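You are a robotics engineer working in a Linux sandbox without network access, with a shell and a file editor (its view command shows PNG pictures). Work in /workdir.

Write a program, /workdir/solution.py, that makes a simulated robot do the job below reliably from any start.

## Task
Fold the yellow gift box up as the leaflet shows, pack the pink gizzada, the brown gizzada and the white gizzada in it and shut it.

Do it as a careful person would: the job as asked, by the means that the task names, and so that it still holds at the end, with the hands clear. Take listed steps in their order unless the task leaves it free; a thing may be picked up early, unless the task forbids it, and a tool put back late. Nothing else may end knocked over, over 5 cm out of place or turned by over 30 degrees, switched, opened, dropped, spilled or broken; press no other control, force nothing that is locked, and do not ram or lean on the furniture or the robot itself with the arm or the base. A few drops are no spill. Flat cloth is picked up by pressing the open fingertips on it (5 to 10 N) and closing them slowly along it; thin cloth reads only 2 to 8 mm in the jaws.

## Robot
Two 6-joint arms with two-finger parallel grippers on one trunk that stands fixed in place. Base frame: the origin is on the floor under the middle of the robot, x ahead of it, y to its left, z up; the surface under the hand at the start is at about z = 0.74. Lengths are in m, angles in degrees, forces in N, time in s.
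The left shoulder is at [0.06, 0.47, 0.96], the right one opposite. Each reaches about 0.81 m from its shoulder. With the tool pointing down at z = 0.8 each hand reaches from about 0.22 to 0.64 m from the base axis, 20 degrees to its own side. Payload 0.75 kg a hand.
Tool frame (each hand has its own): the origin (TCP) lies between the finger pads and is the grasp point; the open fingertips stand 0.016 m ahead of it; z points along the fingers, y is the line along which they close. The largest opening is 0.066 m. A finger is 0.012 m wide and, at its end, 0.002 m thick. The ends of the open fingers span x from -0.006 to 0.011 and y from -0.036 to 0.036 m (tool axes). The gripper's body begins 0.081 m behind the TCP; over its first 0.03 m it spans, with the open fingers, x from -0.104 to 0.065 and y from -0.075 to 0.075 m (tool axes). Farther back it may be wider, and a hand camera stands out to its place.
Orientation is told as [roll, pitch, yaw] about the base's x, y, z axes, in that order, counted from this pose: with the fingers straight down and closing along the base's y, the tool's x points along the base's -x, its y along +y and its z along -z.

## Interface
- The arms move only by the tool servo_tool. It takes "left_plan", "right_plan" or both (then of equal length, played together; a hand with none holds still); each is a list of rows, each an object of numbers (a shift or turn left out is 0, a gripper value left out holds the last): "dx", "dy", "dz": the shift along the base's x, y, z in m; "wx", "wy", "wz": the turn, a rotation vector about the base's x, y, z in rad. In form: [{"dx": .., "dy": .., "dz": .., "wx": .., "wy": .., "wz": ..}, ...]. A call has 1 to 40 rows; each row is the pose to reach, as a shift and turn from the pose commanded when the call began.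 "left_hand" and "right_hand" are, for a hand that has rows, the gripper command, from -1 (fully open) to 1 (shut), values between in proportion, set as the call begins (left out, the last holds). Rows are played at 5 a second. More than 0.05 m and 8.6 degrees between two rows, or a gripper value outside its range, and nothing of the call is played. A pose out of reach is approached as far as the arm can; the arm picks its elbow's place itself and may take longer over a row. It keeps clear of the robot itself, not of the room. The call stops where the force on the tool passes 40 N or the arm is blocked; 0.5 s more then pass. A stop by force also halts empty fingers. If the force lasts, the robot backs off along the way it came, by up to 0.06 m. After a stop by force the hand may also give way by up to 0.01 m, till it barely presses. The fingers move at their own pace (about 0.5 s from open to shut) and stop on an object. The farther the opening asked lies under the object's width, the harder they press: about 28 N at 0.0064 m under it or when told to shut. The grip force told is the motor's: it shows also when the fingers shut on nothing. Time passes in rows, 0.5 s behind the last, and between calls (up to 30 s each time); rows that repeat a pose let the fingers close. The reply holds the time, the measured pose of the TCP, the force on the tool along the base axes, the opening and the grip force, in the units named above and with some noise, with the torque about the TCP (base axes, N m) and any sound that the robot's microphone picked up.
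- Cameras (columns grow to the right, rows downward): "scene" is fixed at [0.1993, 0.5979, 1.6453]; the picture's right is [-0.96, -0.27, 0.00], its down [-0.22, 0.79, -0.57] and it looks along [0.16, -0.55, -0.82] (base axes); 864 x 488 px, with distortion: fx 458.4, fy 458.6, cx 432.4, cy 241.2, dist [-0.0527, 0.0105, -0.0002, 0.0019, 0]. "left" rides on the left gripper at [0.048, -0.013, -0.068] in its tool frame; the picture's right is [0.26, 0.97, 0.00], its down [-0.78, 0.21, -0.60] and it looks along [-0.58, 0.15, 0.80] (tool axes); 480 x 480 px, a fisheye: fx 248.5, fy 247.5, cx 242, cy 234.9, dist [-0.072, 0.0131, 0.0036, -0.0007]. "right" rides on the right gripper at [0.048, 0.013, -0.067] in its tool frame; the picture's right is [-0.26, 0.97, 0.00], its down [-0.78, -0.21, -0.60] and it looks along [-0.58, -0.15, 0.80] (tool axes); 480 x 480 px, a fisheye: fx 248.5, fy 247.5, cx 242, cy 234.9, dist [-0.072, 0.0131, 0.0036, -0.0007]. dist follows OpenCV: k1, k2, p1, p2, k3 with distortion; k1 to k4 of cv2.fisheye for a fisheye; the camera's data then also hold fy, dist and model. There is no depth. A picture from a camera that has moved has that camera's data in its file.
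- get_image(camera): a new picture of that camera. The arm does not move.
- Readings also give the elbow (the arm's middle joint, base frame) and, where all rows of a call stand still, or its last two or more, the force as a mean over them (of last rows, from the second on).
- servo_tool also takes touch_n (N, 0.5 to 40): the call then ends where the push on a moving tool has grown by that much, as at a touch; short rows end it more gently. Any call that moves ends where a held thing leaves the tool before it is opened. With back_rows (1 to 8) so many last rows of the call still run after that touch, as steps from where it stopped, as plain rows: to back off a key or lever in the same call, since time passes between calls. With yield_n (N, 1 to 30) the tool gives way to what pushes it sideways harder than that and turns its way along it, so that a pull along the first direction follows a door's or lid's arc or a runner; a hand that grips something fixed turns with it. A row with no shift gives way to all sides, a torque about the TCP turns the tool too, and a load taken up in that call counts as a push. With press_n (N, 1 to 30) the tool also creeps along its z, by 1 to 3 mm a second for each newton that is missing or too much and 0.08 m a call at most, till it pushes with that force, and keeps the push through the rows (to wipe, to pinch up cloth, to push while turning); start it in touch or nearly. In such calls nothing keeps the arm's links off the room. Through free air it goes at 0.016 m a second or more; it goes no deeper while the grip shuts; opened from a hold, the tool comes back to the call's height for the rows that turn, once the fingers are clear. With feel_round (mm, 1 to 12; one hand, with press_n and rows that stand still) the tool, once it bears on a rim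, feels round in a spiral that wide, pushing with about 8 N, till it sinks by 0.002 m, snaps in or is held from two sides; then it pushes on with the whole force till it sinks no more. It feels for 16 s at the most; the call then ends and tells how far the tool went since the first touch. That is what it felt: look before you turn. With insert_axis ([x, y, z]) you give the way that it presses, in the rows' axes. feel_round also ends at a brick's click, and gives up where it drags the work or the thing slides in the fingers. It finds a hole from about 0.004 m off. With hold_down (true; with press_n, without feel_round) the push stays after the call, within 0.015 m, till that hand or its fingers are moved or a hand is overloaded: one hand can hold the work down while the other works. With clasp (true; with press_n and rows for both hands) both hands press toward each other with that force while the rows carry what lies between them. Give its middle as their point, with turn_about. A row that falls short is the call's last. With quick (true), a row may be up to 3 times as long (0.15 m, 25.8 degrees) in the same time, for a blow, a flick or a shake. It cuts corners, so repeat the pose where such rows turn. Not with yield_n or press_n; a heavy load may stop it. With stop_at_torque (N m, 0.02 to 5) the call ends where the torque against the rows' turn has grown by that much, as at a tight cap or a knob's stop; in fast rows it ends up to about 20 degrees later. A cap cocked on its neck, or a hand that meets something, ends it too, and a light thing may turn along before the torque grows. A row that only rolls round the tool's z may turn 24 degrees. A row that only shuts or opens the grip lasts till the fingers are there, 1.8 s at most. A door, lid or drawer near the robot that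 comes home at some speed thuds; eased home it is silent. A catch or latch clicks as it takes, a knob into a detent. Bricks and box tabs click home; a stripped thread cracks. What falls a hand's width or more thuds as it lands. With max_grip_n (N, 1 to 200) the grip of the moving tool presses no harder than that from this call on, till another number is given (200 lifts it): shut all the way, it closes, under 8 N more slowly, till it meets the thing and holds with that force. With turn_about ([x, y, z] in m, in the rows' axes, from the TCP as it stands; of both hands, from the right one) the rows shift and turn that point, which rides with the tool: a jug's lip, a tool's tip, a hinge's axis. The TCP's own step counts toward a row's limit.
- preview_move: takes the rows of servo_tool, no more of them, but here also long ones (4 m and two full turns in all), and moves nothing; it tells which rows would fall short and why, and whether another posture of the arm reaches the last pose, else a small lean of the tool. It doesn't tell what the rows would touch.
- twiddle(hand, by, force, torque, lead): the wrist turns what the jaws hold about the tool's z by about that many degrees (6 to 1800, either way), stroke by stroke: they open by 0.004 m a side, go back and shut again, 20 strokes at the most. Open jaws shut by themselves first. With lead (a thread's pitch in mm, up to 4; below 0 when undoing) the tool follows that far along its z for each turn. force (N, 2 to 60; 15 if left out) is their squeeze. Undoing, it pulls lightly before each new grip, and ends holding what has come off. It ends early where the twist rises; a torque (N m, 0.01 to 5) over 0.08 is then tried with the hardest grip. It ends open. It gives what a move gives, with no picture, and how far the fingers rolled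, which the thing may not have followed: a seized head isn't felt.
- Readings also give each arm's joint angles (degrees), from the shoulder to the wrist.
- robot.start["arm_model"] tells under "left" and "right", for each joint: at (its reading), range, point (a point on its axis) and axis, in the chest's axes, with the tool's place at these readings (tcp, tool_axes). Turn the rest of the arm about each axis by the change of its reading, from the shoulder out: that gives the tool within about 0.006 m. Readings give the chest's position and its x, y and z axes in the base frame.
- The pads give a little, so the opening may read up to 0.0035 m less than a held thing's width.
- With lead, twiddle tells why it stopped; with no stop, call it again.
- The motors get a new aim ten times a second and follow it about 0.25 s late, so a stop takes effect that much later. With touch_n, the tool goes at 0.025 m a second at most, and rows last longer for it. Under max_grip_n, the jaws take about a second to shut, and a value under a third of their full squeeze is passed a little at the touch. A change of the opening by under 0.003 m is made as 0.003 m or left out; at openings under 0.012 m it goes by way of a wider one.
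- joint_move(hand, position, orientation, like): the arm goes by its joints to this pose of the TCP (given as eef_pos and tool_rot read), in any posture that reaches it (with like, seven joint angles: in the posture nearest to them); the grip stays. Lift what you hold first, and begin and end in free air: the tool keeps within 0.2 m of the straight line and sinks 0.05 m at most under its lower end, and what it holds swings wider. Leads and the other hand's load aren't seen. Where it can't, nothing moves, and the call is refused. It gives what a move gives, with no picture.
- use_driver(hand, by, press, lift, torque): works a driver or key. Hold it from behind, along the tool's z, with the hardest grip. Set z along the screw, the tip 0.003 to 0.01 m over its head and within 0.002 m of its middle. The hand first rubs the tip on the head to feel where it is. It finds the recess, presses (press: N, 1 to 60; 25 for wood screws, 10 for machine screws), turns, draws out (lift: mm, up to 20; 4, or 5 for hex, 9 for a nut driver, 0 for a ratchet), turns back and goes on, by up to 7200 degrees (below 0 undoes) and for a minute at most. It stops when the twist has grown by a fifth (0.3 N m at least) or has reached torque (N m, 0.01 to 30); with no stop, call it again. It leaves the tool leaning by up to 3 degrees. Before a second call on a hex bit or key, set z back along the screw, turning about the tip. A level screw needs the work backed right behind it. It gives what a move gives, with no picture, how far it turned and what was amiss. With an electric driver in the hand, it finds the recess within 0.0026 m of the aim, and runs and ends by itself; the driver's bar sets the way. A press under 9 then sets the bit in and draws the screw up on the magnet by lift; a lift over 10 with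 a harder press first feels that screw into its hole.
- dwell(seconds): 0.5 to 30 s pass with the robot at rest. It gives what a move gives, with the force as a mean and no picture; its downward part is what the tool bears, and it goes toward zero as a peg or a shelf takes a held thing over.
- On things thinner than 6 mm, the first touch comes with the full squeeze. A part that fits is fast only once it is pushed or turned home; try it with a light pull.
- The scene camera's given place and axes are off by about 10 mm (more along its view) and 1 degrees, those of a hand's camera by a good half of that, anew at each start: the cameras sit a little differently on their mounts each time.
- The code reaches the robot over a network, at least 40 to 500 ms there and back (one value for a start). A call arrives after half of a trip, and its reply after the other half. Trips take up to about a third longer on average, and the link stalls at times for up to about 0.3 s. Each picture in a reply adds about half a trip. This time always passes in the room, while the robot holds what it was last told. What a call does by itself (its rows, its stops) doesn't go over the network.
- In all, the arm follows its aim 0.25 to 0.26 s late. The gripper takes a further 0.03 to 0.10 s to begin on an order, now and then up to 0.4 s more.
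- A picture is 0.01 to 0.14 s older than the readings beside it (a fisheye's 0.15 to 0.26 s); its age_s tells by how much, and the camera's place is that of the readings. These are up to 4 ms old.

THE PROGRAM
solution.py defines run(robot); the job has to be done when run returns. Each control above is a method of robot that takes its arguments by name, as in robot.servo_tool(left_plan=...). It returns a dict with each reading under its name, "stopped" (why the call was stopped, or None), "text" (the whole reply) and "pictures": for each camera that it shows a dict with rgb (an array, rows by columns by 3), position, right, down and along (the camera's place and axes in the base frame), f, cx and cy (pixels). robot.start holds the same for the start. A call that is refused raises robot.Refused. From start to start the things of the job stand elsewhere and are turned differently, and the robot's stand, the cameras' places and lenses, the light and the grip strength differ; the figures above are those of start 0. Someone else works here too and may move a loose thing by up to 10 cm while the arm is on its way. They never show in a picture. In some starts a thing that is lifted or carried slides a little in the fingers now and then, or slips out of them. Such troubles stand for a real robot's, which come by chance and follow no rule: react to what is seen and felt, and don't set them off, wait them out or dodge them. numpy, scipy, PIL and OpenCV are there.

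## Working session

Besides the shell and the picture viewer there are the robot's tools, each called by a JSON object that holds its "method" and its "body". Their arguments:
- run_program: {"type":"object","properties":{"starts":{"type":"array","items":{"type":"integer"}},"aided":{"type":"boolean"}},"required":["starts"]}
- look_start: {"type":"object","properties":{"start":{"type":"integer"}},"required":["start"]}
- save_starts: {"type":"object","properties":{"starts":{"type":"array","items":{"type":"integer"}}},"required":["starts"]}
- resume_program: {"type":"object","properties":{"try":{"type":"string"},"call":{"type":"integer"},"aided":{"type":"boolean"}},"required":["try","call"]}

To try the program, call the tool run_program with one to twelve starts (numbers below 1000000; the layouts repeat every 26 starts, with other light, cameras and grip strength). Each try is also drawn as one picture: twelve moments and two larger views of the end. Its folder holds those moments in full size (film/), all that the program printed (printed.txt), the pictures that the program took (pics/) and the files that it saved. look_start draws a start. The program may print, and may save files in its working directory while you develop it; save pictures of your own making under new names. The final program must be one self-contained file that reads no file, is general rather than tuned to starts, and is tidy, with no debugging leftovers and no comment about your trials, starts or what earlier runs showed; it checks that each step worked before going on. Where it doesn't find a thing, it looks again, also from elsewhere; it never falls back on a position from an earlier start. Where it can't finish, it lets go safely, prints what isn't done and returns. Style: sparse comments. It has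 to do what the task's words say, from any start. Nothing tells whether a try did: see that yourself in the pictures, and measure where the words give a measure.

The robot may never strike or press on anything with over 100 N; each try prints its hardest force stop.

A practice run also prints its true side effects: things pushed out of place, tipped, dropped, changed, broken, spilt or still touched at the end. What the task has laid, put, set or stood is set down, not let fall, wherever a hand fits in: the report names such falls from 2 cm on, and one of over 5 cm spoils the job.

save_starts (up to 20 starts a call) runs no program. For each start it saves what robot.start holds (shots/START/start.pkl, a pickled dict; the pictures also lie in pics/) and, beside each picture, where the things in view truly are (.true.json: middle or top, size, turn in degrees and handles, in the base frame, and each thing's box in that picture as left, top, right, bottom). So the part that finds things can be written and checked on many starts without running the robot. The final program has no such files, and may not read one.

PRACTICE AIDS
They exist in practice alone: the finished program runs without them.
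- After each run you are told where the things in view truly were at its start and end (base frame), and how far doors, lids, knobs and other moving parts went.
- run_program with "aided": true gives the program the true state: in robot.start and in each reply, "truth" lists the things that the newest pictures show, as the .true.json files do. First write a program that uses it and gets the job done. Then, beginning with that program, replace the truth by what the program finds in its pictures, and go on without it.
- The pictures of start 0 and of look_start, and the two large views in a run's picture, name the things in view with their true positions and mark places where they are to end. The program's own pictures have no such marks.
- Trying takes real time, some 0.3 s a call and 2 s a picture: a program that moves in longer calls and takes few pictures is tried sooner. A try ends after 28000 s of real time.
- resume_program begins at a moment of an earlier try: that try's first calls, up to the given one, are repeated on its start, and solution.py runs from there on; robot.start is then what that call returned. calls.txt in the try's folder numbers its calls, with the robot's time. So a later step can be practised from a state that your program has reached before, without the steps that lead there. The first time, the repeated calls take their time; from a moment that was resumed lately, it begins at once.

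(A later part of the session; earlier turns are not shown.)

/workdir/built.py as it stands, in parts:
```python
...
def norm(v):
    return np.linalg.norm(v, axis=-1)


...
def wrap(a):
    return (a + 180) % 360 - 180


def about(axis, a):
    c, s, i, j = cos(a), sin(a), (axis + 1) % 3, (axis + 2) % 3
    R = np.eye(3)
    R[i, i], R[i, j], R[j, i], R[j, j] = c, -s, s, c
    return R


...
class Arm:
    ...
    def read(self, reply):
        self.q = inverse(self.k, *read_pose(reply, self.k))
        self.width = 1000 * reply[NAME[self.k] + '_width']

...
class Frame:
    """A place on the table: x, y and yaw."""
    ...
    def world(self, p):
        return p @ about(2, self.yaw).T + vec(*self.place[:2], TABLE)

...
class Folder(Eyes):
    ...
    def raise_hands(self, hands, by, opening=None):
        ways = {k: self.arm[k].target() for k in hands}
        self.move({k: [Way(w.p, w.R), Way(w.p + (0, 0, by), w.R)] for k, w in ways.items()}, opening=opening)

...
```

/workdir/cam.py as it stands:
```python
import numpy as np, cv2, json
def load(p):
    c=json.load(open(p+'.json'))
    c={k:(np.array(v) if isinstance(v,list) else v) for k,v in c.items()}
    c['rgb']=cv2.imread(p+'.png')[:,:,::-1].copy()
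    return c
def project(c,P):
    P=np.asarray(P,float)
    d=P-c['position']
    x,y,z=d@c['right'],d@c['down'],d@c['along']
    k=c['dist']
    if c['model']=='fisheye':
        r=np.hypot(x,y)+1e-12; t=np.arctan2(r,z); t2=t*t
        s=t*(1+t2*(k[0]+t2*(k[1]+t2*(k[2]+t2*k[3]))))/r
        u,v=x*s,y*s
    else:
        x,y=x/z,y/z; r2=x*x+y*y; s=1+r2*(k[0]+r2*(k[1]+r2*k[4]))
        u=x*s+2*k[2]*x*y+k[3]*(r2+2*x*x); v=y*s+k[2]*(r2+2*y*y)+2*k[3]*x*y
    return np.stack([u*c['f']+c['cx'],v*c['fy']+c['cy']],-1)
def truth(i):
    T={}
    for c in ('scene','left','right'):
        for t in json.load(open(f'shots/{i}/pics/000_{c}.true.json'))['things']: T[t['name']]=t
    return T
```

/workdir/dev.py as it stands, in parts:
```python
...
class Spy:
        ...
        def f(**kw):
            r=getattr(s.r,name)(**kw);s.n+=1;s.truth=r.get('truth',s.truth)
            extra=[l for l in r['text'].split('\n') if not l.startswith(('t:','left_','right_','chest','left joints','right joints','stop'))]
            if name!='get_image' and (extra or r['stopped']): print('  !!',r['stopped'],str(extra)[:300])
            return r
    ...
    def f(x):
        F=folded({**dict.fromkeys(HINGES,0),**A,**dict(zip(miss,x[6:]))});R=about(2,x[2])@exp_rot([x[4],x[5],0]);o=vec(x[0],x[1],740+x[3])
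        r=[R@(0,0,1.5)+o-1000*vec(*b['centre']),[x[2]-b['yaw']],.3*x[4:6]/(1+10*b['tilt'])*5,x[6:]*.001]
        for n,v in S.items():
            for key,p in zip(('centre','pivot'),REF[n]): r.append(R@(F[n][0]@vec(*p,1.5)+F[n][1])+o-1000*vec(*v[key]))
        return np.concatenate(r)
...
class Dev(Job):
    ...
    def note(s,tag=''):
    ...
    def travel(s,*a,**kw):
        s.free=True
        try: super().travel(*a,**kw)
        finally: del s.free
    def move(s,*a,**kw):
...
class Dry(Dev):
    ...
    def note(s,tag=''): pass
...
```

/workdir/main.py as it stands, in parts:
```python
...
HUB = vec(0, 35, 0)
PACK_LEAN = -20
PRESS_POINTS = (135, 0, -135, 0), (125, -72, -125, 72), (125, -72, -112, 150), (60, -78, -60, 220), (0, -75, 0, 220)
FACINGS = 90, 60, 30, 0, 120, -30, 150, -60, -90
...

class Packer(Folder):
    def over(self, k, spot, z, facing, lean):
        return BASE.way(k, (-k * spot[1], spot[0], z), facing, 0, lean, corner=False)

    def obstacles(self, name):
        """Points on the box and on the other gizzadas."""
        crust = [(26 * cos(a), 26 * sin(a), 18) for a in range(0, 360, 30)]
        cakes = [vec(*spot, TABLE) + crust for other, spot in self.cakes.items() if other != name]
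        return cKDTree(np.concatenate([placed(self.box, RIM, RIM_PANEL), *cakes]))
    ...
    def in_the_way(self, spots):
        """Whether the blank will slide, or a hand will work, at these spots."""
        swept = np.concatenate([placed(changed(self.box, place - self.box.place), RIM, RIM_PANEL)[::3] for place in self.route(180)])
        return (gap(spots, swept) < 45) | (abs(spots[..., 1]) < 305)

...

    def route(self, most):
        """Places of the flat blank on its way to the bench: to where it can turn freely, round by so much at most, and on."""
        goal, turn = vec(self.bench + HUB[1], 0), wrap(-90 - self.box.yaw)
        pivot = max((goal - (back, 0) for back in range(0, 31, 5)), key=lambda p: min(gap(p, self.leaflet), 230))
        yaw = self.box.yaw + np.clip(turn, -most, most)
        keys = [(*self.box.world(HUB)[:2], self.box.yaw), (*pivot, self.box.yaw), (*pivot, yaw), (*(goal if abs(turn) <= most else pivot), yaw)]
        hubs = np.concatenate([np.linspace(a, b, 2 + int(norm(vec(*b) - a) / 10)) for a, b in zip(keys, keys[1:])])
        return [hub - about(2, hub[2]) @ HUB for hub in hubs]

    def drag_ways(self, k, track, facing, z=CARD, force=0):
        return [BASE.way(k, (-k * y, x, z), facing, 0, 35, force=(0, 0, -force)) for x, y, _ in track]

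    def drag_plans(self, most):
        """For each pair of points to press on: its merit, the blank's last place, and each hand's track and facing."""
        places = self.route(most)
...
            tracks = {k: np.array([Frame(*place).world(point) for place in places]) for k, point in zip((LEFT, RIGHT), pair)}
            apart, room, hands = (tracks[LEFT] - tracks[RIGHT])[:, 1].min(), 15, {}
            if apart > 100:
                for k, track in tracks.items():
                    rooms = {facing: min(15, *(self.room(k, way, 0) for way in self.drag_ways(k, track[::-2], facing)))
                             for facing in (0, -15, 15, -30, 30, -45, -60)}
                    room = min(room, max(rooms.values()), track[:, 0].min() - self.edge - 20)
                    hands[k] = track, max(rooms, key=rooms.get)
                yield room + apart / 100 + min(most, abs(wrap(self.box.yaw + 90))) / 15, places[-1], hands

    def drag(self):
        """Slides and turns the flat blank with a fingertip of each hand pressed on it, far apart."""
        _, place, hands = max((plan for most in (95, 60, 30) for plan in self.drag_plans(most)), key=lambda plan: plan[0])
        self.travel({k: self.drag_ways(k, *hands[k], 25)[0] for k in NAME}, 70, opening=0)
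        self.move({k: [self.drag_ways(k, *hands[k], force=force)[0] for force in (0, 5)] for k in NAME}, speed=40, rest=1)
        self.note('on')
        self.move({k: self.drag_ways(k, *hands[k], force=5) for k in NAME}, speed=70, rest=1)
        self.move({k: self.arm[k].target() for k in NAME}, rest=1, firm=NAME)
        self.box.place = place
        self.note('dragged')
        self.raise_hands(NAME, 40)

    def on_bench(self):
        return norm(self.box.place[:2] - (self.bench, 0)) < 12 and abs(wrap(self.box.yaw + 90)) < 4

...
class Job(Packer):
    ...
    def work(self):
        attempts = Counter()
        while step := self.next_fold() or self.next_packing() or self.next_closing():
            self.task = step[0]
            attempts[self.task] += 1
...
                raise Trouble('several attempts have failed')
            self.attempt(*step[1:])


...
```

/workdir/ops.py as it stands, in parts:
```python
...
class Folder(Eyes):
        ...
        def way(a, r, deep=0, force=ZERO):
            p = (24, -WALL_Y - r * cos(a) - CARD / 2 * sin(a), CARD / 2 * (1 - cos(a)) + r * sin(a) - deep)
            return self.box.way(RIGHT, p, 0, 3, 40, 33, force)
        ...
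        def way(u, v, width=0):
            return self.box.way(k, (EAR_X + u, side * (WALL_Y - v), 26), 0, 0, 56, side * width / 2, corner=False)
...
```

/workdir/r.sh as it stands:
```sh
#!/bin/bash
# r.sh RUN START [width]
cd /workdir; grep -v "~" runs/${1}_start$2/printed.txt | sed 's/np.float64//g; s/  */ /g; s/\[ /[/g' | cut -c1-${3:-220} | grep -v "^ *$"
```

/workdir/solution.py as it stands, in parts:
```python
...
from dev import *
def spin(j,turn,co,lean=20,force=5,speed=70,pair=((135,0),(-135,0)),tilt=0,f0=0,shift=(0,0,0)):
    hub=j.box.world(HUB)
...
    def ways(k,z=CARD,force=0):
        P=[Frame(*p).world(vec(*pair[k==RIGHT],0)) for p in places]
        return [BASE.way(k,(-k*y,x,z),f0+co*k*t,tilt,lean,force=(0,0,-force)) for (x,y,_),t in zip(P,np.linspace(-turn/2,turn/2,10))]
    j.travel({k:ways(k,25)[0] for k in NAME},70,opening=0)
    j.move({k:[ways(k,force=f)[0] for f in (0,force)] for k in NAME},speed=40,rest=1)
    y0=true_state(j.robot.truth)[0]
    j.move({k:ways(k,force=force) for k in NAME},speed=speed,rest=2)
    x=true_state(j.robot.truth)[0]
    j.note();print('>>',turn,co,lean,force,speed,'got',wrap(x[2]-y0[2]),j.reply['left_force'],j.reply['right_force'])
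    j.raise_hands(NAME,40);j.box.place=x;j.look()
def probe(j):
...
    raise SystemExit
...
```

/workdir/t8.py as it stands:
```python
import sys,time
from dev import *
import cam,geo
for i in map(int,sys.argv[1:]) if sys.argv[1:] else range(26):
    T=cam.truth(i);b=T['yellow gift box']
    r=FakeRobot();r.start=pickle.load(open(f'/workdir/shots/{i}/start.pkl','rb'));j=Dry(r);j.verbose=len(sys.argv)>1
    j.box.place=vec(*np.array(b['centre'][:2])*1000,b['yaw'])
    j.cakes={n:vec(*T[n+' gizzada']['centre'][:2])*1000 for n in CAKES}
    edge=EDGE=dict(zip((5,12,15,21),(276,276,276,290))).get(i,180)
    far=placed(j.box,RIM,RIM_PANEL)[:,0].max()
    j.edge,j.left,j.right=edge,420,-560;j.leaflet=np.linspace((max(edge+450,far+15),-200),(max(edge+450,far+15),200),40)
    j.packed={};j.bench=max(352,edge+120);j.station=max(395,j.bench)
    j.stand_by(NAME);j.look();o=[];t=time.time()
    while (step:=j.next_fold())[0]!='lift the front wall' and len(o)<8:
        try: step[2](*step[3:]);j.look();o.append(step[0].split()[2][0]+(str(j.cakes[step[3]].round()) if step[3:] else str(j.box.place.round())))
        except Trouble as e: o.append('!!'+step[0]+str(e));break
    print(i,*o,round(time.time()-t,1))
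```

{"method": "resume_program", "body": {"try": "070_start12", "call": 134, "aided": true}}

```text
start 12: the program ran to its end; ended at 234 s after 2 calls; force stops 0; side effects: gift box right side is still touched; gift box left side is still touched; picture: runs/071_start12/film.png
truly, at the start (base frame, m): yellow gift box middle [0.445, 0.056, 0.741], turned 93.0 degrees; pink gizzada middle [0.34, 0.317, 0.749], turned 93.0 degrees; yellow gift box inside top [0.441, 0.055, 0.743], turned 93.0 degrees; brown gizzada middle [0.634, 0.149, 0.749], turned -64.0 degrees; white gizzada middle [0.48, -0.264, 0.749], turned -46.0 degrees; yellow gift box right lid wing middle [0.288, 0.161, 0.741], turned to 0.0 degrees (shut 90.0, open 0.0); yellow gift box right back ear middle [0.364, 0.178, 0.741], turned to 0.0 degrees (shut 90.0, open 0.0); yellow gift box lid middle [0.296, 0.047, 0.741], turned to -0.0 degrees (shut 90.0, open 0.0); yellow gift box back wall middle [0.369, 0.051, 0.741], turned to -0.0 degrees (shut 90.0, open 0.0); yellow gift box right outer wall middle [0.437, 0.188, 0.741], turned to -0.0 degrees (shut 90.0, open 0.0); yellow gift box left lid wing middle [0.301, -0.067, 0.741], turned to 0.0 degrees (shut 90.0, open 0.0); yellow gift box right wall top middle [0.436, 0.215, 0.741], turned to 0.0 degrees (shut 90.0, open 0.0); yellow gift box tuck flap middle [0.225, 0.043, 0.741], turned to -0.0 degrees (shut 90.0, open 0.0); yellow gift box right inner wall middle [0.434, 0.242, 0.741], turned to 0.0 degrees (shut 90.0, open 0.0); yellow gift box left back ear middle [0.378, -0.075, 0.741], turned to 0.0 degrees (shut 90.0, open 0.0); yellow gift box right front ear middle [0.512, 0.186, 0.741], turned to -0.0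 degrees (shut 90.0, open 0.0)
truly, at the end (base frame, m): yellow gift box middle [0.445, 0.056, 0.741], turned 93.0 degrees; pink gizzada middle [0.34, 0.317, 0.749], turned 93.0 degrees; brown gizzada middle [0.502, 0.349, 0.749], turned -36.0 degrees; white gizzada middle [0.454, -0.343, 0.749], turned -75.0 degrees; yellow gift box left outer wall middle [0.452, -0.077, 0.741], turned to -0.0 degrees (shut 90.0, open 0.0); yellow gift box right outer wall middle [0.437, 0.188, 0.741], turned to -0.0 degrees (shut 90.0, open 0.0); yellow gift box left wall top middle [0.454, -0.104, 0.741], turned to 0.1 degrees (shut 90.0, open 0.0); yellow gift box right wall top middle [0.436, 0.215, 0.741], turned to 0.1 degrees (shut 90.0, open 0.0); yellow gift box left inner wall middle [0.455, -0.131, 0.742], turned to -0.0 degrees (shut 90.0, open 0.0); yellow gift box right inner wall middle [0.434, 0.242, 0.742], turned to 0.0 degrees (shut 90.0, open 0.0); yellow gift box right back ear middle [0.364, 0.178, 0.741], turned to 0.0 degrees (shut 90.0, open 0.0); yellow gift box left back ear middle [0.378, -0.075, 0.741], turned to 0.0 degrees (shut 90.0, open 0.0); yellow gift box left front ear middle [0.526, -0.067, 0.741], turned to 0.0 degrees (shut 90.0, open 0.0); yellow gift box right front ear middle [0.512, 0.186, 0.741], turned to 0.0 degrees (shut 90.0, open 0.0); yellow gift box right lid wing middle [0.288, 0.161, 0.741], turned to 0.0 degrees (shut 90.0, open 0.0); yellow gift box back wall middle [0.369, 0.051, 0.741], turned to 0.0 degrees (shut 90.0, open 0.0)
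truly, parts that move: yellow gift box right lid wing turns from 90 (shut) to 0 (open) degrees: 0 at the start, 0 to 0 on the way, 0 at the end; yellow gift box right back ear turns from 90 (shut) to 0 (open) degrees: 0 at the start, 0 to 0 on the way, 0 at the end; yellow gift box lid turns from 90 (shut) to 0 (open) degrees: -0 at the start, -0 to -0 on the way, -0 at the end; yellow gift box back wall turns from 90 (shut) to 0 (open) degrees: -0 at the start, -0 to -0 on the way, 0 at the end; yellow gift box right outer wall turns from 90 (shut) to 0 (open) degrees: -0 at the start, -0 to -0 on the way, -0 at the end; yellow gift box left lid wing turns from 90 (shut) to 0 (open) degrees: 0 at the start, 0 to 0 on the way, 0 at the end; yellow gift box right wall top turns from 90 (shut) to 0 (open) degrees: 0 at the start, 0 to 0.1 on the way, 0.1 at the end; yellow gift box tuck flap turns from 90 (shut) to 0 (open) degrees: -0 at the start, -0 to -0 on the way, -0 at the end
```

```bash
cd /workdir && ./r.sh 071 12 220 | grep -v "agreement\|looked\|seen"
```

```text
 q left [30. 40. 94. 25. 47. -99.]
 q left [30. 38. 98. 27. 43. -96.]
 q left [31. 36. 102. 28. 39. -93.]
 q left [32. 34. 106. 30. 36. -89.]
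 q left [33. 32. 109. 31. 33. -85.]
 q left [35. 31. 112. 32. 29. -81.]
 q left [36. 30. 115. 33. 26. -76.]
 q left [38. 29. 117. 33. 23. -71.]
 q left [40. 28. 119. 32. 20. -64.]
 q left [43. 27. 121. 30. 17. -56.]
 q right [41. 44. 83. 19. 34. -42.]
 q right [40. 46. 79. 20. 37. -48.]
 q right [39. 49. 74. 21. 41. -53.]
 q right [38. 51. 69. 22. 45. -58.]
 q right [38. 54. 63. 22. 49. -62.]
 q right [38. 57. 56. 22. 54. -65.]
 q right [37. 61. 48. 22. 60. -68.]
 q right [37. 67. 37. 22. 66. -71.]
 q right [37. 79. 13. 21. 79. -71.]
 q right [38. 79. 12. 22. 81. -75.]
== FAILED 5);spin(j,40,1,lean=45);spin(j,-40,1,speed=150)
 File "solution.py", line 12, in spin
 j.move({k:ways(k,force=force) for k in NAME},speed=speed,rest=2)
 File "/workdir/dev.py", line 86, in move
 try: super().move(*a,**kw)
 File "/workdir/core.py", line 238, in move
 raise Trouble(f'the {NAME[k]} hand cannot reach there')
core.Trouble: the right hand cannot reach there
136 exc | l [129 4 6] e[-1 1 1] w0 g26 | r [-128 0 5] e[2 2 0] w0 g25 | pink [271. 87.8 9. ] | brown [294.2 -75.7 9. ] | white [-394.2 9.7 9. ] | box d[4.3 -2.7] 0.1 
```

```bash
cd /workdir && python3 - <<'EOF'
s=open('solution.py').read()
s=s.replace("tilt=0,f0=0):","tilt=0,f0=0,shift=(0,0,0)):")
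s=s.replace("places=[np.r_[hub[:2],y]-about(2,y)@HUB for y in j.box.yaw+np.linspace(0,turn,10)]","places=[np.r_[hub[:2],j.box.yaw+t*turn]-about(2,j.box.yaw+t*turn)@HUB+t*vec(*shift) for t in np.linspace(0,1,10)]")
s=s.replace("spin(j,40,1);spin(j,-40,0);spin(j,40,1,lean=0);spin(j,-40,1,force=2);spin(j,40,1,force=10);spin(j,-40,1,speed=25);spin(j,40,1,lean=45);spin(j,-40,1,speed=150)",
"spin(j,-15,0,shift=(-30,-60,0));spin(j,30,1);spin(j,-30,0);spin(j,30,1,lean=5);spin(j,-30,1,force=2);spin(j,30,1,force=10);spin(j,-30,1,speed=25);spin(j,30,1,lean=45);spin(j,-30,1,speed=150)")
open('solution.py','w').write(s)
EOF
```

```text
(no output)
```

{"method": "resume_program", "body": {"try": "070_start12", "call": 134, "aided": true}}

```text
start 12: the program ran to its end; ended at 339 s after 72 calls; force stops 0; side effects: none; picture: runs/072_start12/film.png
truly, at the start (base frame, m): yellow gift box middle [0.445, 0.056, 0.741], turned 93.0 degrees; pink gizzada middle [0.34, 0.317, 0.749], turned 93.0 degrees; yellow gift box inside top [0.441, 0.055, 0.743], turned 93.0 degrees; brown gizzada middle [0.634, 0.149, 0.749], turned -64.0 degrees; white gizzada middle [0.48, -0.264, 0.749], turned -46.0 degrees; yellow gift box right lid wing middle [0.288, 0.161, 0.741], turned to 0.0 degrees (shut 90.0, open 0.0); yellow gift box right back ear middle [0.364, 0.178, 0.741], turned to 0.0 degrees (shut 90.0, open 0.0); yellow gift box lid middle [0.296, 0.047, 0.741], turned to -0.0 degrees (shut 90.0, open 0.0); yellow gift box back wall middle [0.369, 0.051, 0.741], turned to -0.0 degrees (shut 90.0, open 0.0); yellow gift box right outer wall middle [0.437, 0.188, 0.741], turned to -0.0 degrees (shut 90.0, open 0.0); yellow gift box left lid wing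 middle [0.301, -0.067, 0.741], turned to 0.0 degrees (shut 90.0, open 0.0); yellow gift box right wall top middle [0.436, 0.215, 0.741], turned to 0.0 degrees (shut 90.0, open 0.0); yellow gift box tuck flap middle [0.225, 0.043, 0.741], turned to -0.0 degrees (shut 90.0, open 0.0); yellow gift box right inner wall middle [0.434, 0.242, 0.741], turned to 0.0 degrees (shut 90.0, open 0.0); yellow gift box left back ear middle [0.378, -0.075, 0.741], turned to 0.0 degrees (shut 90.0, open 0.0); yellow gift box right front ear middle [0.512, 0.186, 0.741], turned to -0.0 degrees (shut 90.0, open 0.0)
truly, at the end (base frame, m): yellow gift box middle [0.49, -0.002, 0.742], turned 90.0 degrees; pink gizzada middle [0.34, 0.317, 0.749], turned 93.0 degrees; yellow gift box inside top [0.486, -0.002, 0.743], turned 90.0 degrees; brown gizzada middle [0.502, 0.349, 0.749], turned -36.0 degrees; white gizzada middle [0.454, -0.343, 0.749], turned -75.0 degrees; yellow gift box left outer wall middle [0.49, -0.134, 0.742], turned to -0.0 degrees (shut 90.0, open 0.0); yellow gift box right wall top middle [0.49, 0.158, 0.742], turned to 0.4 degrees (shut 90.0, open 0.0); yellow gift box right outer wall middle [0.49, 0.131, 0.742], turned to -0.0 degrees (shut 90.0, open 0.0); yellow gift box left wall top middle [0.49, -0.161, 0.742], turned to 0.2 degrees (shut 90.0, open 0.0); yellow gift box right inner wall middle [0.49, 0.185, 0.742], turned to 0.0 degrees (shut 90.0, open 0.0); yellow gift box left inner wall middle [0.49, -0.188, 0.742], turned to 0.0 degrees (shut 90.0, open 0.0); yellow gift box left front ear middle [0.564, -0.129, 0.742], turned to 0.0 degrees (shut 90.0, open 0.0); yellow gift box right front ear middle [0.564, 0.125, 0.742], turned to 0.0 degrees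 (shut 90.0, open 0.0); yellow gift box left back ear middle [0.415, -0.129, 0.742], turned to 0.1 degrees (shut 90.0, open 0.0); yellow gift box right back ear middle [0.416, 0.125, 0.742], turned to 0.1 degrees (shut 90.0, open 0.0); yellow gift box front wall middle [0.565, -0.002, 0.742], turned to 0.0 degrees (shut 90.0, open 0.0)
truly, parts that move: yellow gift box right lid wing turns from 90 (shut) to 0 (open) degrees: 0 at the start, 0 to 0 on the way, 0 at the end; yellow gift box right back ear turns from 90 (shut) to 0 (open) degrees: 0 at the start, 0 to 0.1 on the way, 0.1 at the end; yellow gift box lid turns from 90 (shut) to 0 (open) degrees: -0 at the start, -0 to -0 on the way, -0 at the end; yellow gift box back wall turns from 90 (shut) to 0 (open) degrees: -0 at the start, -0 to -0 on the way, 0 at the end; yellow gift box right outer wall turns from 90 (shut) to 0 (open) degrees: -0 at the start, -0 to -0 on the way, -0 at the end; yellow gift box left lid wing turns from 90 (shut) to 0 (open) degrees: 0 at the start, 0 to 0 on the way, 0 at the end; yellow gift box right wall top turns from 90 (shut) to 0 (open) degrees: 0 at the start, 0 to 0.4 on the way, 0.4 at the end; yellow gift box tuck flap turns from 90 (shut) to 0 (open) degrees: -0 at the start, -0 to -0 on the way, -0 at the end
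```

```bash
cd /workdir && ./r.sh 072 12 220 | grep -v "agreement\|looked\|seen\| q "
```

```text
137 | l [67 -8 6] e[9 -8 1] w0 g26 | r [-192 67 6] e[0 -2 1] w0 g25 | pink [271. 87.8 9. ] | brown [294.2 -75.7 9. ] | white [-394.2 9.7 9. ] | box d[-47. 14.3] -11.2 B=1 F=1 L=-1
>> -15 0 20 5 70 got -11.271714684347671 [-4.1, 8.0, 9.7] [7.0, 6.2, -0.3]
145 | l [133 65 6] e[4 -5 1] w0 g23 | r [-95 -57 5] e[-1 3 0] w0 g25 | box d[22.4 -4.7] 18.5 B=1 F=1 L=-2
>> 30 1 20 5 70 got 18.40486653137802 [6.9, -2.0, 1.0] [-11.9, -6.3, 9.5]
153 | l [93 -58 6] e[-1 4 1] w0 g26 | r [-133 66 5] e[-5 -5 0] w0 g25 | box d[-18.3 -9.9] -17.4 B=1 F=1 L=-2
>> -30 0 20 5 70 got -17.478577368086576 [-10.8, 6.2, 11.5] [8.2, 2.9, 0.1]
161 | l [133 67 4] e[4 -4 1] w0 g25 | r [-94 -58 3] e[0 3 0] w0 g26 | box d[23.5 -4.6] 18.1 B=1 F=1 L=-2
>> 30 1 5 5 70 got 17.973613638535937 [6.8, -4.9, 0.5] [-12.3, -7.7, 8.8]
169 | l [94 -59 6] e[0 1 1] w0 g26 | r [-130 65 6] e[-1 -4 1] w0 g26 | box d[-12.8 -11.1] -13.6 B=1 F=1 L=-1
>> -30 1 20 2 70 got -13.68394664600848 [-8.5, 4.9, 7.6] [7.2, 3.3, -3.2]
177 | l [136 62 5] e[7 -8 0] w0 g25 | r [-96 -58 4] e[-2 3 -1] w0 g26 | box d[24.8 -8.3] 20.6 B=2 F=2 L=-2
>> 30 1 20 10 70 got 20.48494412183547 [7.1, -1.8, 3.1] [-13.3, -9.1, 17.1]
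185 | l [93 -55 6] e[-1 5 1] w0 g26 | r [-136 65 5] e[-6 -4 0] w0 g24 | box d[-18.9 -7.1] -20.8 B=1 F=1 L=-2
>> -30 1 20 5 25 got -21.02183116587014 [-11.9, 6.5, 10.1] [8.9, 2.9, -0.4]
193 | l [136 65 8] e[5 -6 1] w0 g26 | r [-98 -62 7] e[-3 0 0] w0 g23 | box d[20.6 -4.8] 19.8 B=1 F=1 L=-2
>> 30 1 45 5 70 got 19.705485907836703 [6.3, -1.1, 0.7] [-13.4, -6.6, 11.3]
201 | l [94 -55 6] e[-1 5 1] w0 g26 | r [-134 67 5] e[-4 -2 0] w0 g23 | box d[-17.9 -8.1] -16.9 B=1 F=1 L=-2
>> -30 1 20 5 150 got -17.049078179077185 [-11.3, 4.7, 10.1] [4.8, 2.8, 0.8]
```

```bash
cd /workdir && python3 - <<'EOF'
s=open('main.py').read()
i=s.index('    def route(self');j=s.index('    def on_bench')
s=s[:i]+'''    def route(self, most):
        """Places of the flat blank's hub on its way to the bench: to where it can turn freely, round by so much at most, and on."""
        goal, turn = vec(self.bench + HUB[1], 0), wrap(-90 - self.box.yaw)
        pivot = max((goal - (back, 0) for back in range(0, 31, 5)), key=lambda p: min(gap(p, self.leaflet), 230))
        yaw = self.box.yaw + np.clip(turn, -most, most)
        keys = [(*self.box.world(HUB)[:2], self.box.yaw), (*pivot, self.box.yaw), (*pivot, yaw), (*(goal if abs(turn) <= most else pivot), yaw)]
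        if abs(turn) < 20:
            del keys[1:3]
        return np.concatenate([keys[:1]] + [np.linspace(a, b, 2 + int(norm(vec(*b) - a) / 8))[1:] for a, b in zip(keys, keys[1:])])

    def drag_ways(self, k, track, facing, z=CARD, press=0):
        headings = np.gradient(track, axis=0)
        forces = press * (.45 * headings / (norm(headings)[:, None] + 1) - (0, 0, 1))
        return [BASE.way(k, (-k * p[1], p[0], z), facing, 0, 35, force=(-k * f[1], f[0], f[2])) for p, f in zip(track, forces)]

    def drag_plans(self, most):
        """For each pair of points to press on: its merit, the blank's last place, and each hand's track and facing."""
        hubs = self.route(most)
        turn = hubs[-1, 2] - hubs[0, 2]
        leads = hubs + (hubs - hubs[0]) * SLIDING - (0, 0, SLIDING[2] * turn / 2)
        for pair in [vec((s * a, b, 0), (s * c, d, 0))[::order] for a, b, c, d in PRESS_POINTS for s in (-1, 1) for order in (-1, 1)]:
            tracks = {k: np.array([Frame(*lead).world(point - HUB) for lead in leads]) for k, point in zip((LEFT, RIGHT), pair)}
            apart, room, hands = (tracks[LEFT] - tracks[RIGHT])[:, 1].min(), 15, {}
            if apart > 100:
                for k, track in tracks.items():
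                    rooms = {facing: min(15, *(self.room(k, way, 0) for way in self.drag_ways(k, track, facing)))
                             for facing in (0, -15, 15, -30, 30, -45, -60)}
                    room = min(room, max(rooms.values()), track[:, 0].min() - self.edge - 20)
                    hands[k] = track, max(rooms, key=rooms.get)
                yield room + apart / 100 + abs(turn) / 6, hub_place(hubs[-1]), hands

    def drag(self):
        """Slides and turns the flat blank with a fingertip of each hand pressed on it, far apart."""
        _, place, hands = max((plan for most in (42, 28, 14) for plan in self.drag_plans(most)), key=lambda plan: plan[0])
        self.travel({k: self.drag_ways(k, *hands[k], 25)[0] for k in NAME}, 70, opening=0)
        ways = {k: self.drag_ways(k, *hands[k], press=7) for k in NAME}
        self.move({k: [Way(*w[0][:2]), Way(*w[0][:2], vec(0, 0, -5))] for k, w in ways.items()}, speed=40)
        self.note('on')
        self.move(ways, speed=45, rest=2)
        self.box.place = place
        self.note('dragged')
        self.raise_hands(NAME, 40)

'''+s[j:]
s=s.replace("for place in self.route(180)])","for place in map(hub_place, self.route(180))])")
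s=s.replace("PRESS_POINTS = (135, 0, -135, 0), (125, -72, -125, 72), (125, -72, -112, 150), (60, -78, -60, 220), (0, -75, 0, 220)",
"PRESS_POINTS = (135, 0, -135, 0), (135, 0, -65, 150), (45, -76, -45, 220), (0, -74, 0, 220)\nSLIDING = vec(.1, .1, .35)")
s=s.replace("class Packer(Folder):","def hub_place(hub):\n    return hub - about(2, hub[2]) @ HUB\n\n\nclass Packer(Folder):")
s=s.replace("if attempts[self.task] > 6:","if attempts[self.task] > (15 if step[2] == self.drag else 6):")
open('main.py','w').write(s)
EOF
sed -i 's/len(o)<8/len(o)<12/' t8.py; python3 t8.py | cut -c1-170
for s in 0 7 24; do echo "# $s"; ./r.sh 070 $s 200 | sed -n '/== lift the front/,/== fold the back/p' | grep -v "agreement\|looked"; done
```

```text
0 b[455. 345.] w[ 445. -345.] b[352.  -0. -90.] 0.6
1 p[455. 345.] b[285. 345.] b[355. -14. -66.] b[352.  -0. -90.] 1.0
2 p[495. 355.] b[325. 345.] b[367. -29. -35.] b[353.  -8. -77.] b[352.  -0. -90.] 1.2
3 p[445. 345.] b[615. 345.] b[352.  -0. -90.] 0.7
4 p[425. 355.] b[595. 345.] b[352.  -0. -90.] 0.5
5 p[391. 365.] b[551. 325.] w[ 451. -345.] b[396.  -0. -90.] 0.6
6 p[525. 345.] b[352.  -2. -87.] 0.8
7 p[315. 365.] w[ 445. -345.] b[401. -32.  24.] b[376. -33. -18.] b[357. -18. -60.] b[352.  -0. -90.] 1.5
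8 p[515. 365.] b[355. 325.] b[352.  -0. -90.] 0.8
9 p[405. 355.] b[575. 345.] w[ 445. -345.] b[352.  -0. -90.] 0.5
10 p[355. 365.] b[515. 335.] b[358. -19. -57.] b[352.  -0. -90.] 0.9
11 p[465. 355.] b[295. 345.] b[403.  31. 153.] b[378.  34. 195.] b[358.  19. 237.] b[352.   0. 270.] 1.7
12 b[501. 355.] w[ 451. -345.] b[456.  25. 135.] b[433.  35. 177.] b[409.  27. 219.] b[396.   5. 261.] b[396.   0. 270.] 1.7
13 b[575. 345.] b[352.  -0. -90.] 0.3
14 p[515. 355.] b[352.  -0. -90.] 0.3
15 p[341. 365.] b[511. 345.] w[ 451. -345.] b[396.  -0. -90.] 0.7
16 p[345. 355.] w[ 445. -345.] b[397.  34. 164.] b[372.  31. 206.] b[355.  13. 248.] b[352.   0. 270.] 1.5
17 p[445. 355.] b[615. 345.] w[ 445. -345.] b[379.  34. 194.] b[358.  20. 236.] b[352.   0. 270.] 1.3
18 p[545. 365.] b[385. 335.] b[387.  35. 180.] b[364.  26. 222.] b[352.   4. 264.] b[352.   0. 270.] 1.4
19 w[ 445. -345.] b[352.  -0. -90.] 0.6
20 p[445. 345.] b[615. 345.] w[ 445. -345.] b[409. -27.  40.] b[386. -35.  -2.] b[363. -25. -44.] b[352.  -2. -86.] b[352.  -0. -90.] 1.6
21 p[445. 345.] b[615. 345.] w[ 445. -345.] b[410.  -0. -90.] 0.7
22 b[455. 345.] w[ 445. -345.] b[352.  -0. -90.] 0.4
23 p[445. 345.] b[615. 345.] w[ 445. -345.] b[409.  28. 142.] b[385.  35. 184.] b[362.  24. 226.] b[352.   1. 268.] 1.9
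24 p[455. 345.] b[285. 345.] b[353.  -9. -75.] b[352.  -0. -90.] 1.0
25 p[365. 365.] b[525. 335.] b[352.  -0. -90.] 0.5
# 0
== lift the front wall call 152 t 242.7
 hover {-1: (1.4), 1: (1.5)} {-1: (2.3399134979783334), 1: (2.419637512912149)}
157 grip | l [-73 -71 5] e[0 -3 2] w59 g10 | r [72 -71 4] e[0 -2 1] w59 g10 | box d[0.4 0.9] 0.1 
159 lift | l [-72 -65 16] e[0 -2 0] w44 g0 | r [72 -66 15] e[0 -3 -1] w44 g0 | box d[0.4 0.4] 0.0 F=4
161 free | l [-71 -74 36] e[1 -2 0] w66 g0 | r [72 -72 35] e[-1 0 -1] w66 g0 | box d[1. 5.5] -0.0 
 seen [356.9 3.9 -91.9] F=5/3
== lift the front wall call 165 t 261.8
 hover {-1: (1.9), 1: (1.4)} {-1: (2.7220971990588154), 1: (2.3631336485227386)}
170 grip | l [-73 -71 5] e[-1 -2 2] w58 g11 | r [75 -69 4] e[2 -1 1] w60 g10 | box d[0.3 1.4] 0.1 
172 lift | l [-73 -72 17] e[0 -9 1] w47 g7 | r [74 -71 16] e[2 -8 0] w46 g7 | box d[0.2 1.9] 0.1 F=33
174 free | l [-70 -72 37] e[3 0 1] w66 g0 | r [72 -73 35] e[0 -1 -1] w66 g0 | box d[1. 10.9] -0.1 F=12
 seen [365.8 3.2 -91.9] F=12/12
== fold the front wall call 178 t 281.6
184 down | l [0 12 8] e[2 0 1] w0 g22 | r [19 14 32] e[0 -2 5] w66 g0 | box d[1.3 2.6] -0.1 F=144 lfe=-18 rfe=-18
185 dwell | box d[1.3 2.6] -0.1 F=158 lfe=-70 rfe=-70
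188 free | l [0 9 68] e[2 -3 1] w0 g22 | r [181 -43 102] e[-3 2 0] w66 g0 | box d[2.7 2.9] -0.1 F=92 lfe=-38 rfe=-38
 seen [366.7 1.3 -91.9] F=92/92 lfe=-39/-38 rfe=-38/-38
== fold the back wall call 192 t 312.9
# 7
== lift the front wall call 196 t 342.7
 hover {-1: (2.0), 1: (2.4)} {-1: (2.843541218650479), 1: (3.169032601264102)}
201 grip | l [-73 -72 4] e[0 -4 1] w56 g13 | r [75 -71 4] e[3 -2 1] w58 g12 | box d[-1.2 -8.3] 0.2 
203 lift | l [-71 -65 15] e[1 -2 -1] w43 g0 | r [75 -62 14] e[2 2 -1] w43 g0 | box d[-1.2 -8.5] 0.1 F=5
205 free | l [-72 -73 36] e[1 -1 0] w66 g0 | r [72 -73 35] e[-1 -1 0] w66 g0 | box d[-1.8 -3.7] 0.1 
 seen [366.2 -4.7 -86.2] F=5/5
== lift the front wall call 209 t 363.6
 hover {-1: (1.7), 1: (2.0)} {-1: (2.6050323483041766), 1: (2.8561640624020352)}
214 grip | l [-73 -71 4] e[0 -3 1] w57 g11 | r [73 -70 4] e[1 -2 1] w58 g13 | box d[-1.2 -8.2] 0.2 
216 lift | l [-72 -71 17] e[0 -8 1] w47 g7 | r [72 -70 16] e[0 -7 0] w48 g8 | box d[-1.1 -7.8] 0.1 F=35
218 free | l [-72 -71 35] e[0 1 0] w66 g0 | r [72 -72 37] e[0 0 1] w66 g0 | box d[-1.3 -0.3] 0.0 F=14
 seen [372.5 -4.1 -86.4] F=14/14
== fold the front wall call 222 t 384.3
228 down | l [-1 12 7] e[0 0 0] w0 g20 | r [19 16 31] e[-1 0 5] w66 g0 | box d[-0.3 -6.1] 0.3 F=144 lfe=-18 rfe=-18
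229 dwell | box d[-0.1 -6. ] 0.3 F=158 lfe=-69 rfe=-69
232 free | l [0 12 66] e[1 0 -1] w0 g21 | r [184 -43 103] e[0 2 1] w66 g0 | box d[0.5 -6. ] 0.3 F=92 lfe=-37 rfe=-37
 seen [373.1 -5.8 -86.4] F=92/92 lfe=-37/-37 rfe=-37/-37
== fold the back wall call 236 t 417.3
# 24
== lift the front wall call 161 t 260.4
 hover {-1: (1.8), 1: (2.2)} {-1: (2.6612403659224624), 1: (3.011351846008731)}
166 grip | l [-74 -72 4] e[-1 -3 1] w56 g12 | r [73 -70 4] e[1 -2 1] w59 g12 | box d[0.3 0.2] 0.2 
168 lift | l [-73 -66 15] e[0 -3 -1] w45 g0 | r [73 -60 14] e[0 3 -1] w43 g0 | box d[0.3 0.1] 0.2 F=4
170 free | l [-70 -72 36] e[2 0 0] w66 g0 | r [71 -72 36] e[-1 1 0] w66 g0 | box d[0.9 5.1] 0.1 B=-1
 seen [362.8 -6.4 -86.5] F=5/3
== square the blank up call 174 t 279.9
176 on | l [-131 2 6] e[-1 2 0] w0 g17 | r [129 0 7] e[-1 0 0] w0 g16 | box d[0.4 1.9] 0.2 B=2 F=4 L=-3
178 dragged | l [-129 -1 6] e[1 -1 0] w0 g17 | r [134 3 7] e[4 3 1] w0 g16 | box d[3.9 5.4] 2.0 
 seen [355.1 -3.3 -88.2] 
== lift the front wall call 183 t 291.9
 hover {-1: (1.8), 1: (1.5)} {-1: (2.6620861119644244), 1: (2.3663756545128782)}
188 grip | l [-74 -71 4] e[-1 -2 1] w57 g13 | r [74 -71 4] e[1 -2 1] w58 g12 | box d[0.2 0.4] 0.1 F=5
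190 lift | l [-73 -71 15] e[-1 -8 0] w48 g7 | r [74 -70 17] e[1 -7 1] w47 g6 | box d[-0.2 1.5] 0.5 F=34
192 free | l [-71 -70 37] e[1 2 1] w66 g0 | r [72 -73 36] e[-1 -1 0] w66 g0 | box d[0.4 9.1] 0.0 F=14
 seen [362. -3.4 -88.4] F=14/13
== fold the front wall call 196 t 311.9
202 down | l [-2 13 6] e[0 1 -1] w0 g14 | r [18 15 32] e[-1 0 6] w66 g0 | box d[0.7 2.4] 0.2 F=145 lfe=-19 rfe=-19
203 dwell | box d[0.8 2.6] 0.2 F=158 lfe=-69 rfe=-69
206 free | l [-1 12 69] e[0 0 2] w0 g15 | r [184 -42 103] e[0 3 1] w66 g0 | box d[1. 2.2] 0.1 F=92 lfe=-36 rfe=-36
 seen [362.4 -3.9 -88.3] F=91/92 lfe=-37/-36 rfe=-37/-36
== fold the back wall call 210 t 343.7
```

```bash
cd /workdir && f() { echo "# $1"; ./r.sh 070 $1 230 | sed -n "/$2/,/$3/p" | grep -v "agreement\|looked"; }; f 8 "== lift the front" "== fold the back"; f 11 "call 214" "call 276" | head -24; f 1 "call 296" "call 333"; f 8 "call 315" "call 360"; f 24 "call 332" "call 367"
```

```text
# 8
== lift the front wall call 152 t 256.9
 hover {-1: (1.7), 1: (1.9)} {-1: (2.568007229794085), 1: (2.751366577793262)}
157 grip | l [-73 -71 5] e[0 -2 2] w57 g11 | r [74 -71 3] e[1 -3 0] w56 g11 | box d[1.3 -4.8] -0.1 
159 lift | l [-72 -64 15] e[0 -1 -1] w43 g0 | r [73 -65 14] e[0 -2 -2] w43 g0 | box d[1.3 -4.8] -0.1 F=5
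161 free | l [-71 -73 36] e[2 -1 1] w66 g0 | r [71 -74 37] e[-2 -2 1] w66 g0 | box d[0.9 0.3] -0.2 
 seen [355.3 -2.8 -90.4] F=6/5
== fold the front wall call 165 t 276.7
171 down | l [-1 11 7] e[1 -1 0] w0 g23 | r [35 31 11] e[16 11 -17] w66 g0 | box d[1.9 -3.7] -0.1 B=0 F=14
172 dwell | box d[2. -3.7] -0.2 
175 free | l [0 11 67] e[2 -1 0] w0 g24 | r [184 -44 102] e[-1 1 0] w66 g0 | box d[2.6 -3.7] -0.1 
 seen [354.4 -4.2 -90.5] F=16/13 lfe=-1/0 rfe=-1/0
== fold the front wall call 179 t 309.1
185 down | l [-1 11 7] e[1 -1 0] w0 g24 | r [18 14 30] e[-1 -1 4] w66 g1 | box d[1.3 -2.6] -0.1 F=144 lfe=-16 rfe=-16
186 dwell | box d[1.4 -2.6] -0.1 F=159 lfe=-72 rfe=-72
189 free | l [-1 12 68] e[1 0 2] w0 g23 | r [183 -43 100] e[-2 2 -1] w66 g0 | box d[2. -2.7] -0.1 F=92 lfe=-38 rfe=-38
 seen [355.8 -4.4 -90.4] F=92/92 lfe=-39/-38 rfe=-39/-38
== fold the back wall call 193 t 341.3
# 11
== fold the front wall call 214 t 328.7
220 down | l [-1 12 7] e[0 0 0] w0 g22 | r [19 17 32] e[-1 -1 5] w66 g1 | box d[0.9 2.7] -0.0 F=145 lfe=-20 rfe=-20
221 dwell | box d[0.9 2.7] -0.0 F=158 lfe=-69 rfe=-69
224 free | l [-1 11 67] e[1 -1 0] w0 g22 | r [185 -43 102] e[0 2 0] w66 g0 | box d[2. 3.] -0.0 F=92 lfe=-37 rfe=-37
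 seen [368. 2.1 268.9] F=92/92 lfe=-40/-37 rfe=-38/-37
== fold the back wall call 228 t 359.2
231 clamped | l [-35 -51 16] e[1 1 0] w6 g0 | box d[1. 2.6] -0.0 
While trying to fold the back wall: the left hand has not got the front wall.
 seen [367.9 2. 268.8] B=-1/-0 L=2/nan lbe=-1/0 rbe=-1/0 rw=1/nan
== fold the back wall call 239 t 374.7
242 clamped | l [-36 -52 15] e[0 -1 -2] w2 g29 | box d[1.1 1.2] -0.4 F=91
243 placed | l [-39 -52 15] e[-3 0 -2] w2 g29 | box d[-1.3 1.7] -0.8 
 seen [350.5 -18. -90.7] 
248 hoisted | l [-34 -55 40] e[2 -1 -1] w2 g29 | r [163 164 41] e[0 1 1] w66 g0 | box d[4.2 -0.3] -1.4 tilt 5 F=75
249 under | r [101 165 29] e[3 2 0] w66 g0 | box d[2.7 0.4] -0.3 tilt 3 F=76
254 pinned | l [6 6 4] e[0 0 0] w0 g25 | box d[1.3 2.9] -0.1 B=4 F=92 L=2 rw=8
256 grip | r [116 162 27] e[4 2 -2] w2 g31 | box d[1.3 3. ] -0.0 rw=38
257 up | r [122 51 111] e[6 0 -2] w2 g32 | box d[1.4 3. ] 0.0 B=84 L=8 rw=6
258 unpinned | l [-193 -30 91] e[1 1 0] w0 g25 | box d[1.3 2.8] 0.1 
259 over | r [119 -30 72] e[3 4 -1] w2 g32 | box d[-4. 1.9] 1.2 B=136 rw=-6
262 pushed | l [4 24 25] e[-1 8 3] w0 g25 | r [118 -36 65] e[3 5 1] w2 g30 | box d[-4. 1.8] 1.2 B=144 L=3 rbe=-15 rw=-10
 short 3.1 [0. 0. -14.]
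 short 1.8 [0. 0. -20.]
# 1
== roll the left side in call 296 t 545.1
298 upright | l [-91 -6 50] e[0 -1 -2] w48 g0 | box d[4.3 2. ] -0.3 lfe=100 li=12 lo=91 lt=68
299 roll 185 | l [-91 -5 39] e[-5 0 -5] w40 g0 | box d[4.2 2.1] -0.4 lfe=102 lt=88
300 roll 200 | l [-91 -5 35] e[-2 0 -2] w40 g0 | box d[4.1 2.1] -0.4 li=17 lt=93
301 roll 215 | l [-92 -5 31] e[-1 0 0] w40 g0 | box d[4.1 2.1] -0.4 lbe=97 lfe=100 li=28
302 roll 226 | l [-94 -5 28] e[-1 0 2] w40 g0 | box d[4.1 2.2] -0.4 lfe=99 li=36
303 roll 236 | l [-95 -5 25] e[1 0 2] w40 g1 | box d[4.1 2.2] -0.4 lbe=95 li=42 lt=95
304 roll 245 | l [-97 -5 22] e[2 0 3] w36 g0 | box d[4. 2.2] -0.4 lbe=93 lfe=94 li=48 lt=98
305 roll 252 | l [-100 -5 21] e[3 0 4] w30 g1 | box d[4.1 2.2] -0.4 li=54
306 roll 260 | l [-103 -4 22] e[2 1 6] w28 g0 | box d[4.4 2.6] -0.6 lbe=89 lfe=89 li=80 lo=88 lt=80
307 roll 270 | l [-104 -3 21] e[6 2 7] w22 g8 | box d[4.4 2.7] -0.7 li=86 lo=90 lt=79
308 squeeze | l [-104 -3 21] e[5 2 7] w22 g8 | box d[4.4 2.7] -0.7 
309 level | l [-104 -3 20] e[1 2 3] w15 g6 | box d[4.4 2.6] -0.7 li=95 lo=89 lt=76
310 down | l [-104 -3 19] e[1 2 3] w15 g6 | box d[4.3 2.6] -0.6 
311 down | l [-103 -4 12] e[2 1 -1] w16 g10 | box d[4.3 2.6] -0.6 ro=1
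312 down | l [-105 -7 3] e[0 -2 -7] w14 g8 | box d[3.2 2.1] -0.2 li=104 lt=71
313 down | l [-105 -7 2] e[0 -2 -5] w14 g9 | box d[3.1 2.1] -0.2 
317 free | l [-183 -44 102] e[1 1 1] w44 g0 | box d[2.3 2.1] 0.0 li=108
 seen [394. -8.6 -90.6] lo=88/90 lt=93/71 li=96/107 rfe=89/95 rbe=91/95
== press the left side home call 320 t 586.1
323 squeeze | l [-105 -9 15] e[0 -4 -2] w9 g18 | box d[4.9 1.4] -0.2 li=109 lo=90
324 level | l [-105 -8 15] e[0 -3 -2] w9 g17 | box d[5. 1.5] -0.3 
325 down | l [-106 -8 15] e[-1 -3 -1] w9 g17 | box d[5.1 1.8] -0.5 
 !! None ['heard: click']
326 down | l [-105 -8 13] e[0 -3 0] w9 g16 | box d[5.1 1.7] -0.5 li=100 lt=81
330 free | l [-183 -44 102] e[1 1 0] w44 g0 | box d[4.9 1.8] -0.4 B=88 li=98
 seen [394.1 -7.7 -90.6] lo=87/89 lt=80/81 li=99/98 rfe=89/95 rbe=91/95
== raise the right side call 333 t 610.4
# 8
== raise the right side call 315 t 590.5
322 clamped | l [-36 -53 19] e[0 -1 1] w2 g30 | r [186 -45 101] e[2 0 -1] w36 g0 | box d[4.2 -5.4] -0.1 
323 placed | l [-33 -54 19] e[4 -3 1] w2 g29 | box d[8. -7.4] -0.9 
 seen [391.6 -15.3 -90.7] rfe=92/99
329 hoisted | l [-37 -52 40] e[0 1 1] w2 g30 | r [201 -5 21] e[0 0 -1] w66 g0 | box d[4.2 -3.6] -0.6 tilt 4 
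 q right [34. 25. 121. 30. 20. -175.]
 q right [37. 27. 119. 26. 20. -169.]
While trying to raise the right side: the right hand cannot reach there.
 seen [391.5 -17. -90.4] rfe=92/99 rbe=91/98 ro=5/nan rt=-10/nan ri=2/nan
== raise the right side call 341 t 632.4
344 clamped | l [-35 -50 19] e[2 2 1] w2 g30 | box d[2.4 -2.7] -0.1 tilt 1 
345 placed | l [-34 -52 19] e[3 0 0] w2 g29 | box d[3. -4.4] -0.1 
 seen [394.5 -10.8 -90.1] rfe=92/99
350 hoisted | l [-36 -53 38] e[0 0 0] w2 g30 | r [201 -6 21] e[0 -1 -1] w66 g0 | box d[1.1 -4.4] -0.2 tilt 4 
351 under | r [171 -4 13] e[-3 1 1] w66 g0 | box d[-0.4 -4.7] 0.2 tilt 4 ro=-2
352 lowered | l [-38 -52 19] e[-1 0 0] w2 g30 | r [167 -4 23] e[-6 1 2] w66 g1 | box d[-0.9 -4. ] -0.0 ri=5 ro=10 rt=6
353 lift 22 | r [159 -7 44] e[-5 -2 0] w66 g0 | box d[-0.9 -3.9] -0.0 ri=8 ro=20 rt=9
354 lift 45 | r [137 -7 75] e[-3 -2 -1] w66 g0 | box d[-0.8 -3.9] -0.1 ro=40
355 lift 90 | r [71 -6 101] e[-1 -1 1] w66 g0 | box d[-0.8 -3.9] -0.0 L=1 ri=6 ro=88 rt=7
356 over | r [46 -6 88] e[-1 -1 2] w66 g0 | box d[-0.7 -3.9] -0.0 ri=13 ro=91 rt=34
357 free | r [158 -5 110] e[0 0 -1] w66 g0 | box d[-0.7 -3.8] -0.1 L=-0 ri=1 ro=46 rt=14
 seen [394.9 -7.8 -90. ] rfe=92/99 ro=50/nan rt=11/nan ri=-4/nan
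== roll the right side in call 360 t 667.4
# 24
== raise the right side call 332 t 584.6
339 clamped | l [-37 -52 19] e[0 -1 0] w2 g22 | r [186 -46 99] e[2 -1 -3] w36 g0 | box d[-1.3 0.4] 0.3 
340 placed | l [-36 -50 18] e[1 2 0] w2 g22 | box d[-1. 3.4] 0.2 tilt 1 
 seen [396.1 -8.6 -89.9] lt=96/82 rfe=94/98
 q right [32. 14. 93. 26. 59. -72.]
 q right [32. 14. 97. 26. 56. -82.]
 q right [32. 14. 100. 27. 52. -92.]
 q right [32. 14. 104. 27. 48. -103.]
 q right [32. 14. 107. 27. 44. -113.]
 q right [32. 15. 109. 27. 41. -123.]
 q right [32. 16. 112. 27. 37. -133.]
 q right [32. 17. 114. 27. 33. -143.]
 q right [32. 18. 117. 27. 29. -153.]
 q right [33. 20. 119. 27. 26. -163.]
 q right [33. 21. 120. 27. 22. -173.]
 q right [33. 24. 121. 31. 19. -176.]
While trying to raise the right side: the right hand cannot reach there.
 seen [395.9 -7.9 -89.9] lt=96/82 rfe=93/98 rbe=91/98 ro=8/nan rt=-12/nan ri=-5/nan
== raise the right side call 352 t 612.5
355 clamped | l [-35 -52 18] e[2 0 -1] w2 g21 | box d[0.6 0.9] 0.5 
356 placed | l [-37 -51 18] e[0 1 -1] w2 g21 | box d[-0.9 1.7] 0.4 
 seen [395.1 -9. -89.7] lt=96/82 rfe=93/98
 q right [32. 15. 93. 27. 59. -73.]
 q right [32. 14. 97. 27. 55. -83.]
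 q right [32. 14. 100. 27. 51. -93.]
 q right [32. 14. 104. 27. 48. -103.]
 q right [32. 15. 107. 27. 44. -113.]
 q right [32. 15. 110. 27. 40. -123.]
 q right [32. 16. 112. 27. 37. -133.]
 q right [32. 17. 115. 27. 33. -143.]
 q right [32. 18. 117. 27. 29. -153.]
 q right [33. 20. 119. 27. 25. -163.]
 q right [33. 21. 120. 27. 22. -173.]
 q right [33. 24. 121. 31. 19. -177.]
While trying to raise the right side: the right hand cannot reach there.
 seen [394.9 -8.1 -89.7] lt=96/82 rfe=93/98 rbe=90/98 ro=10/nan rt=-18/nan ri=-4/nan
== raise the right side call 367 t 633.5
```

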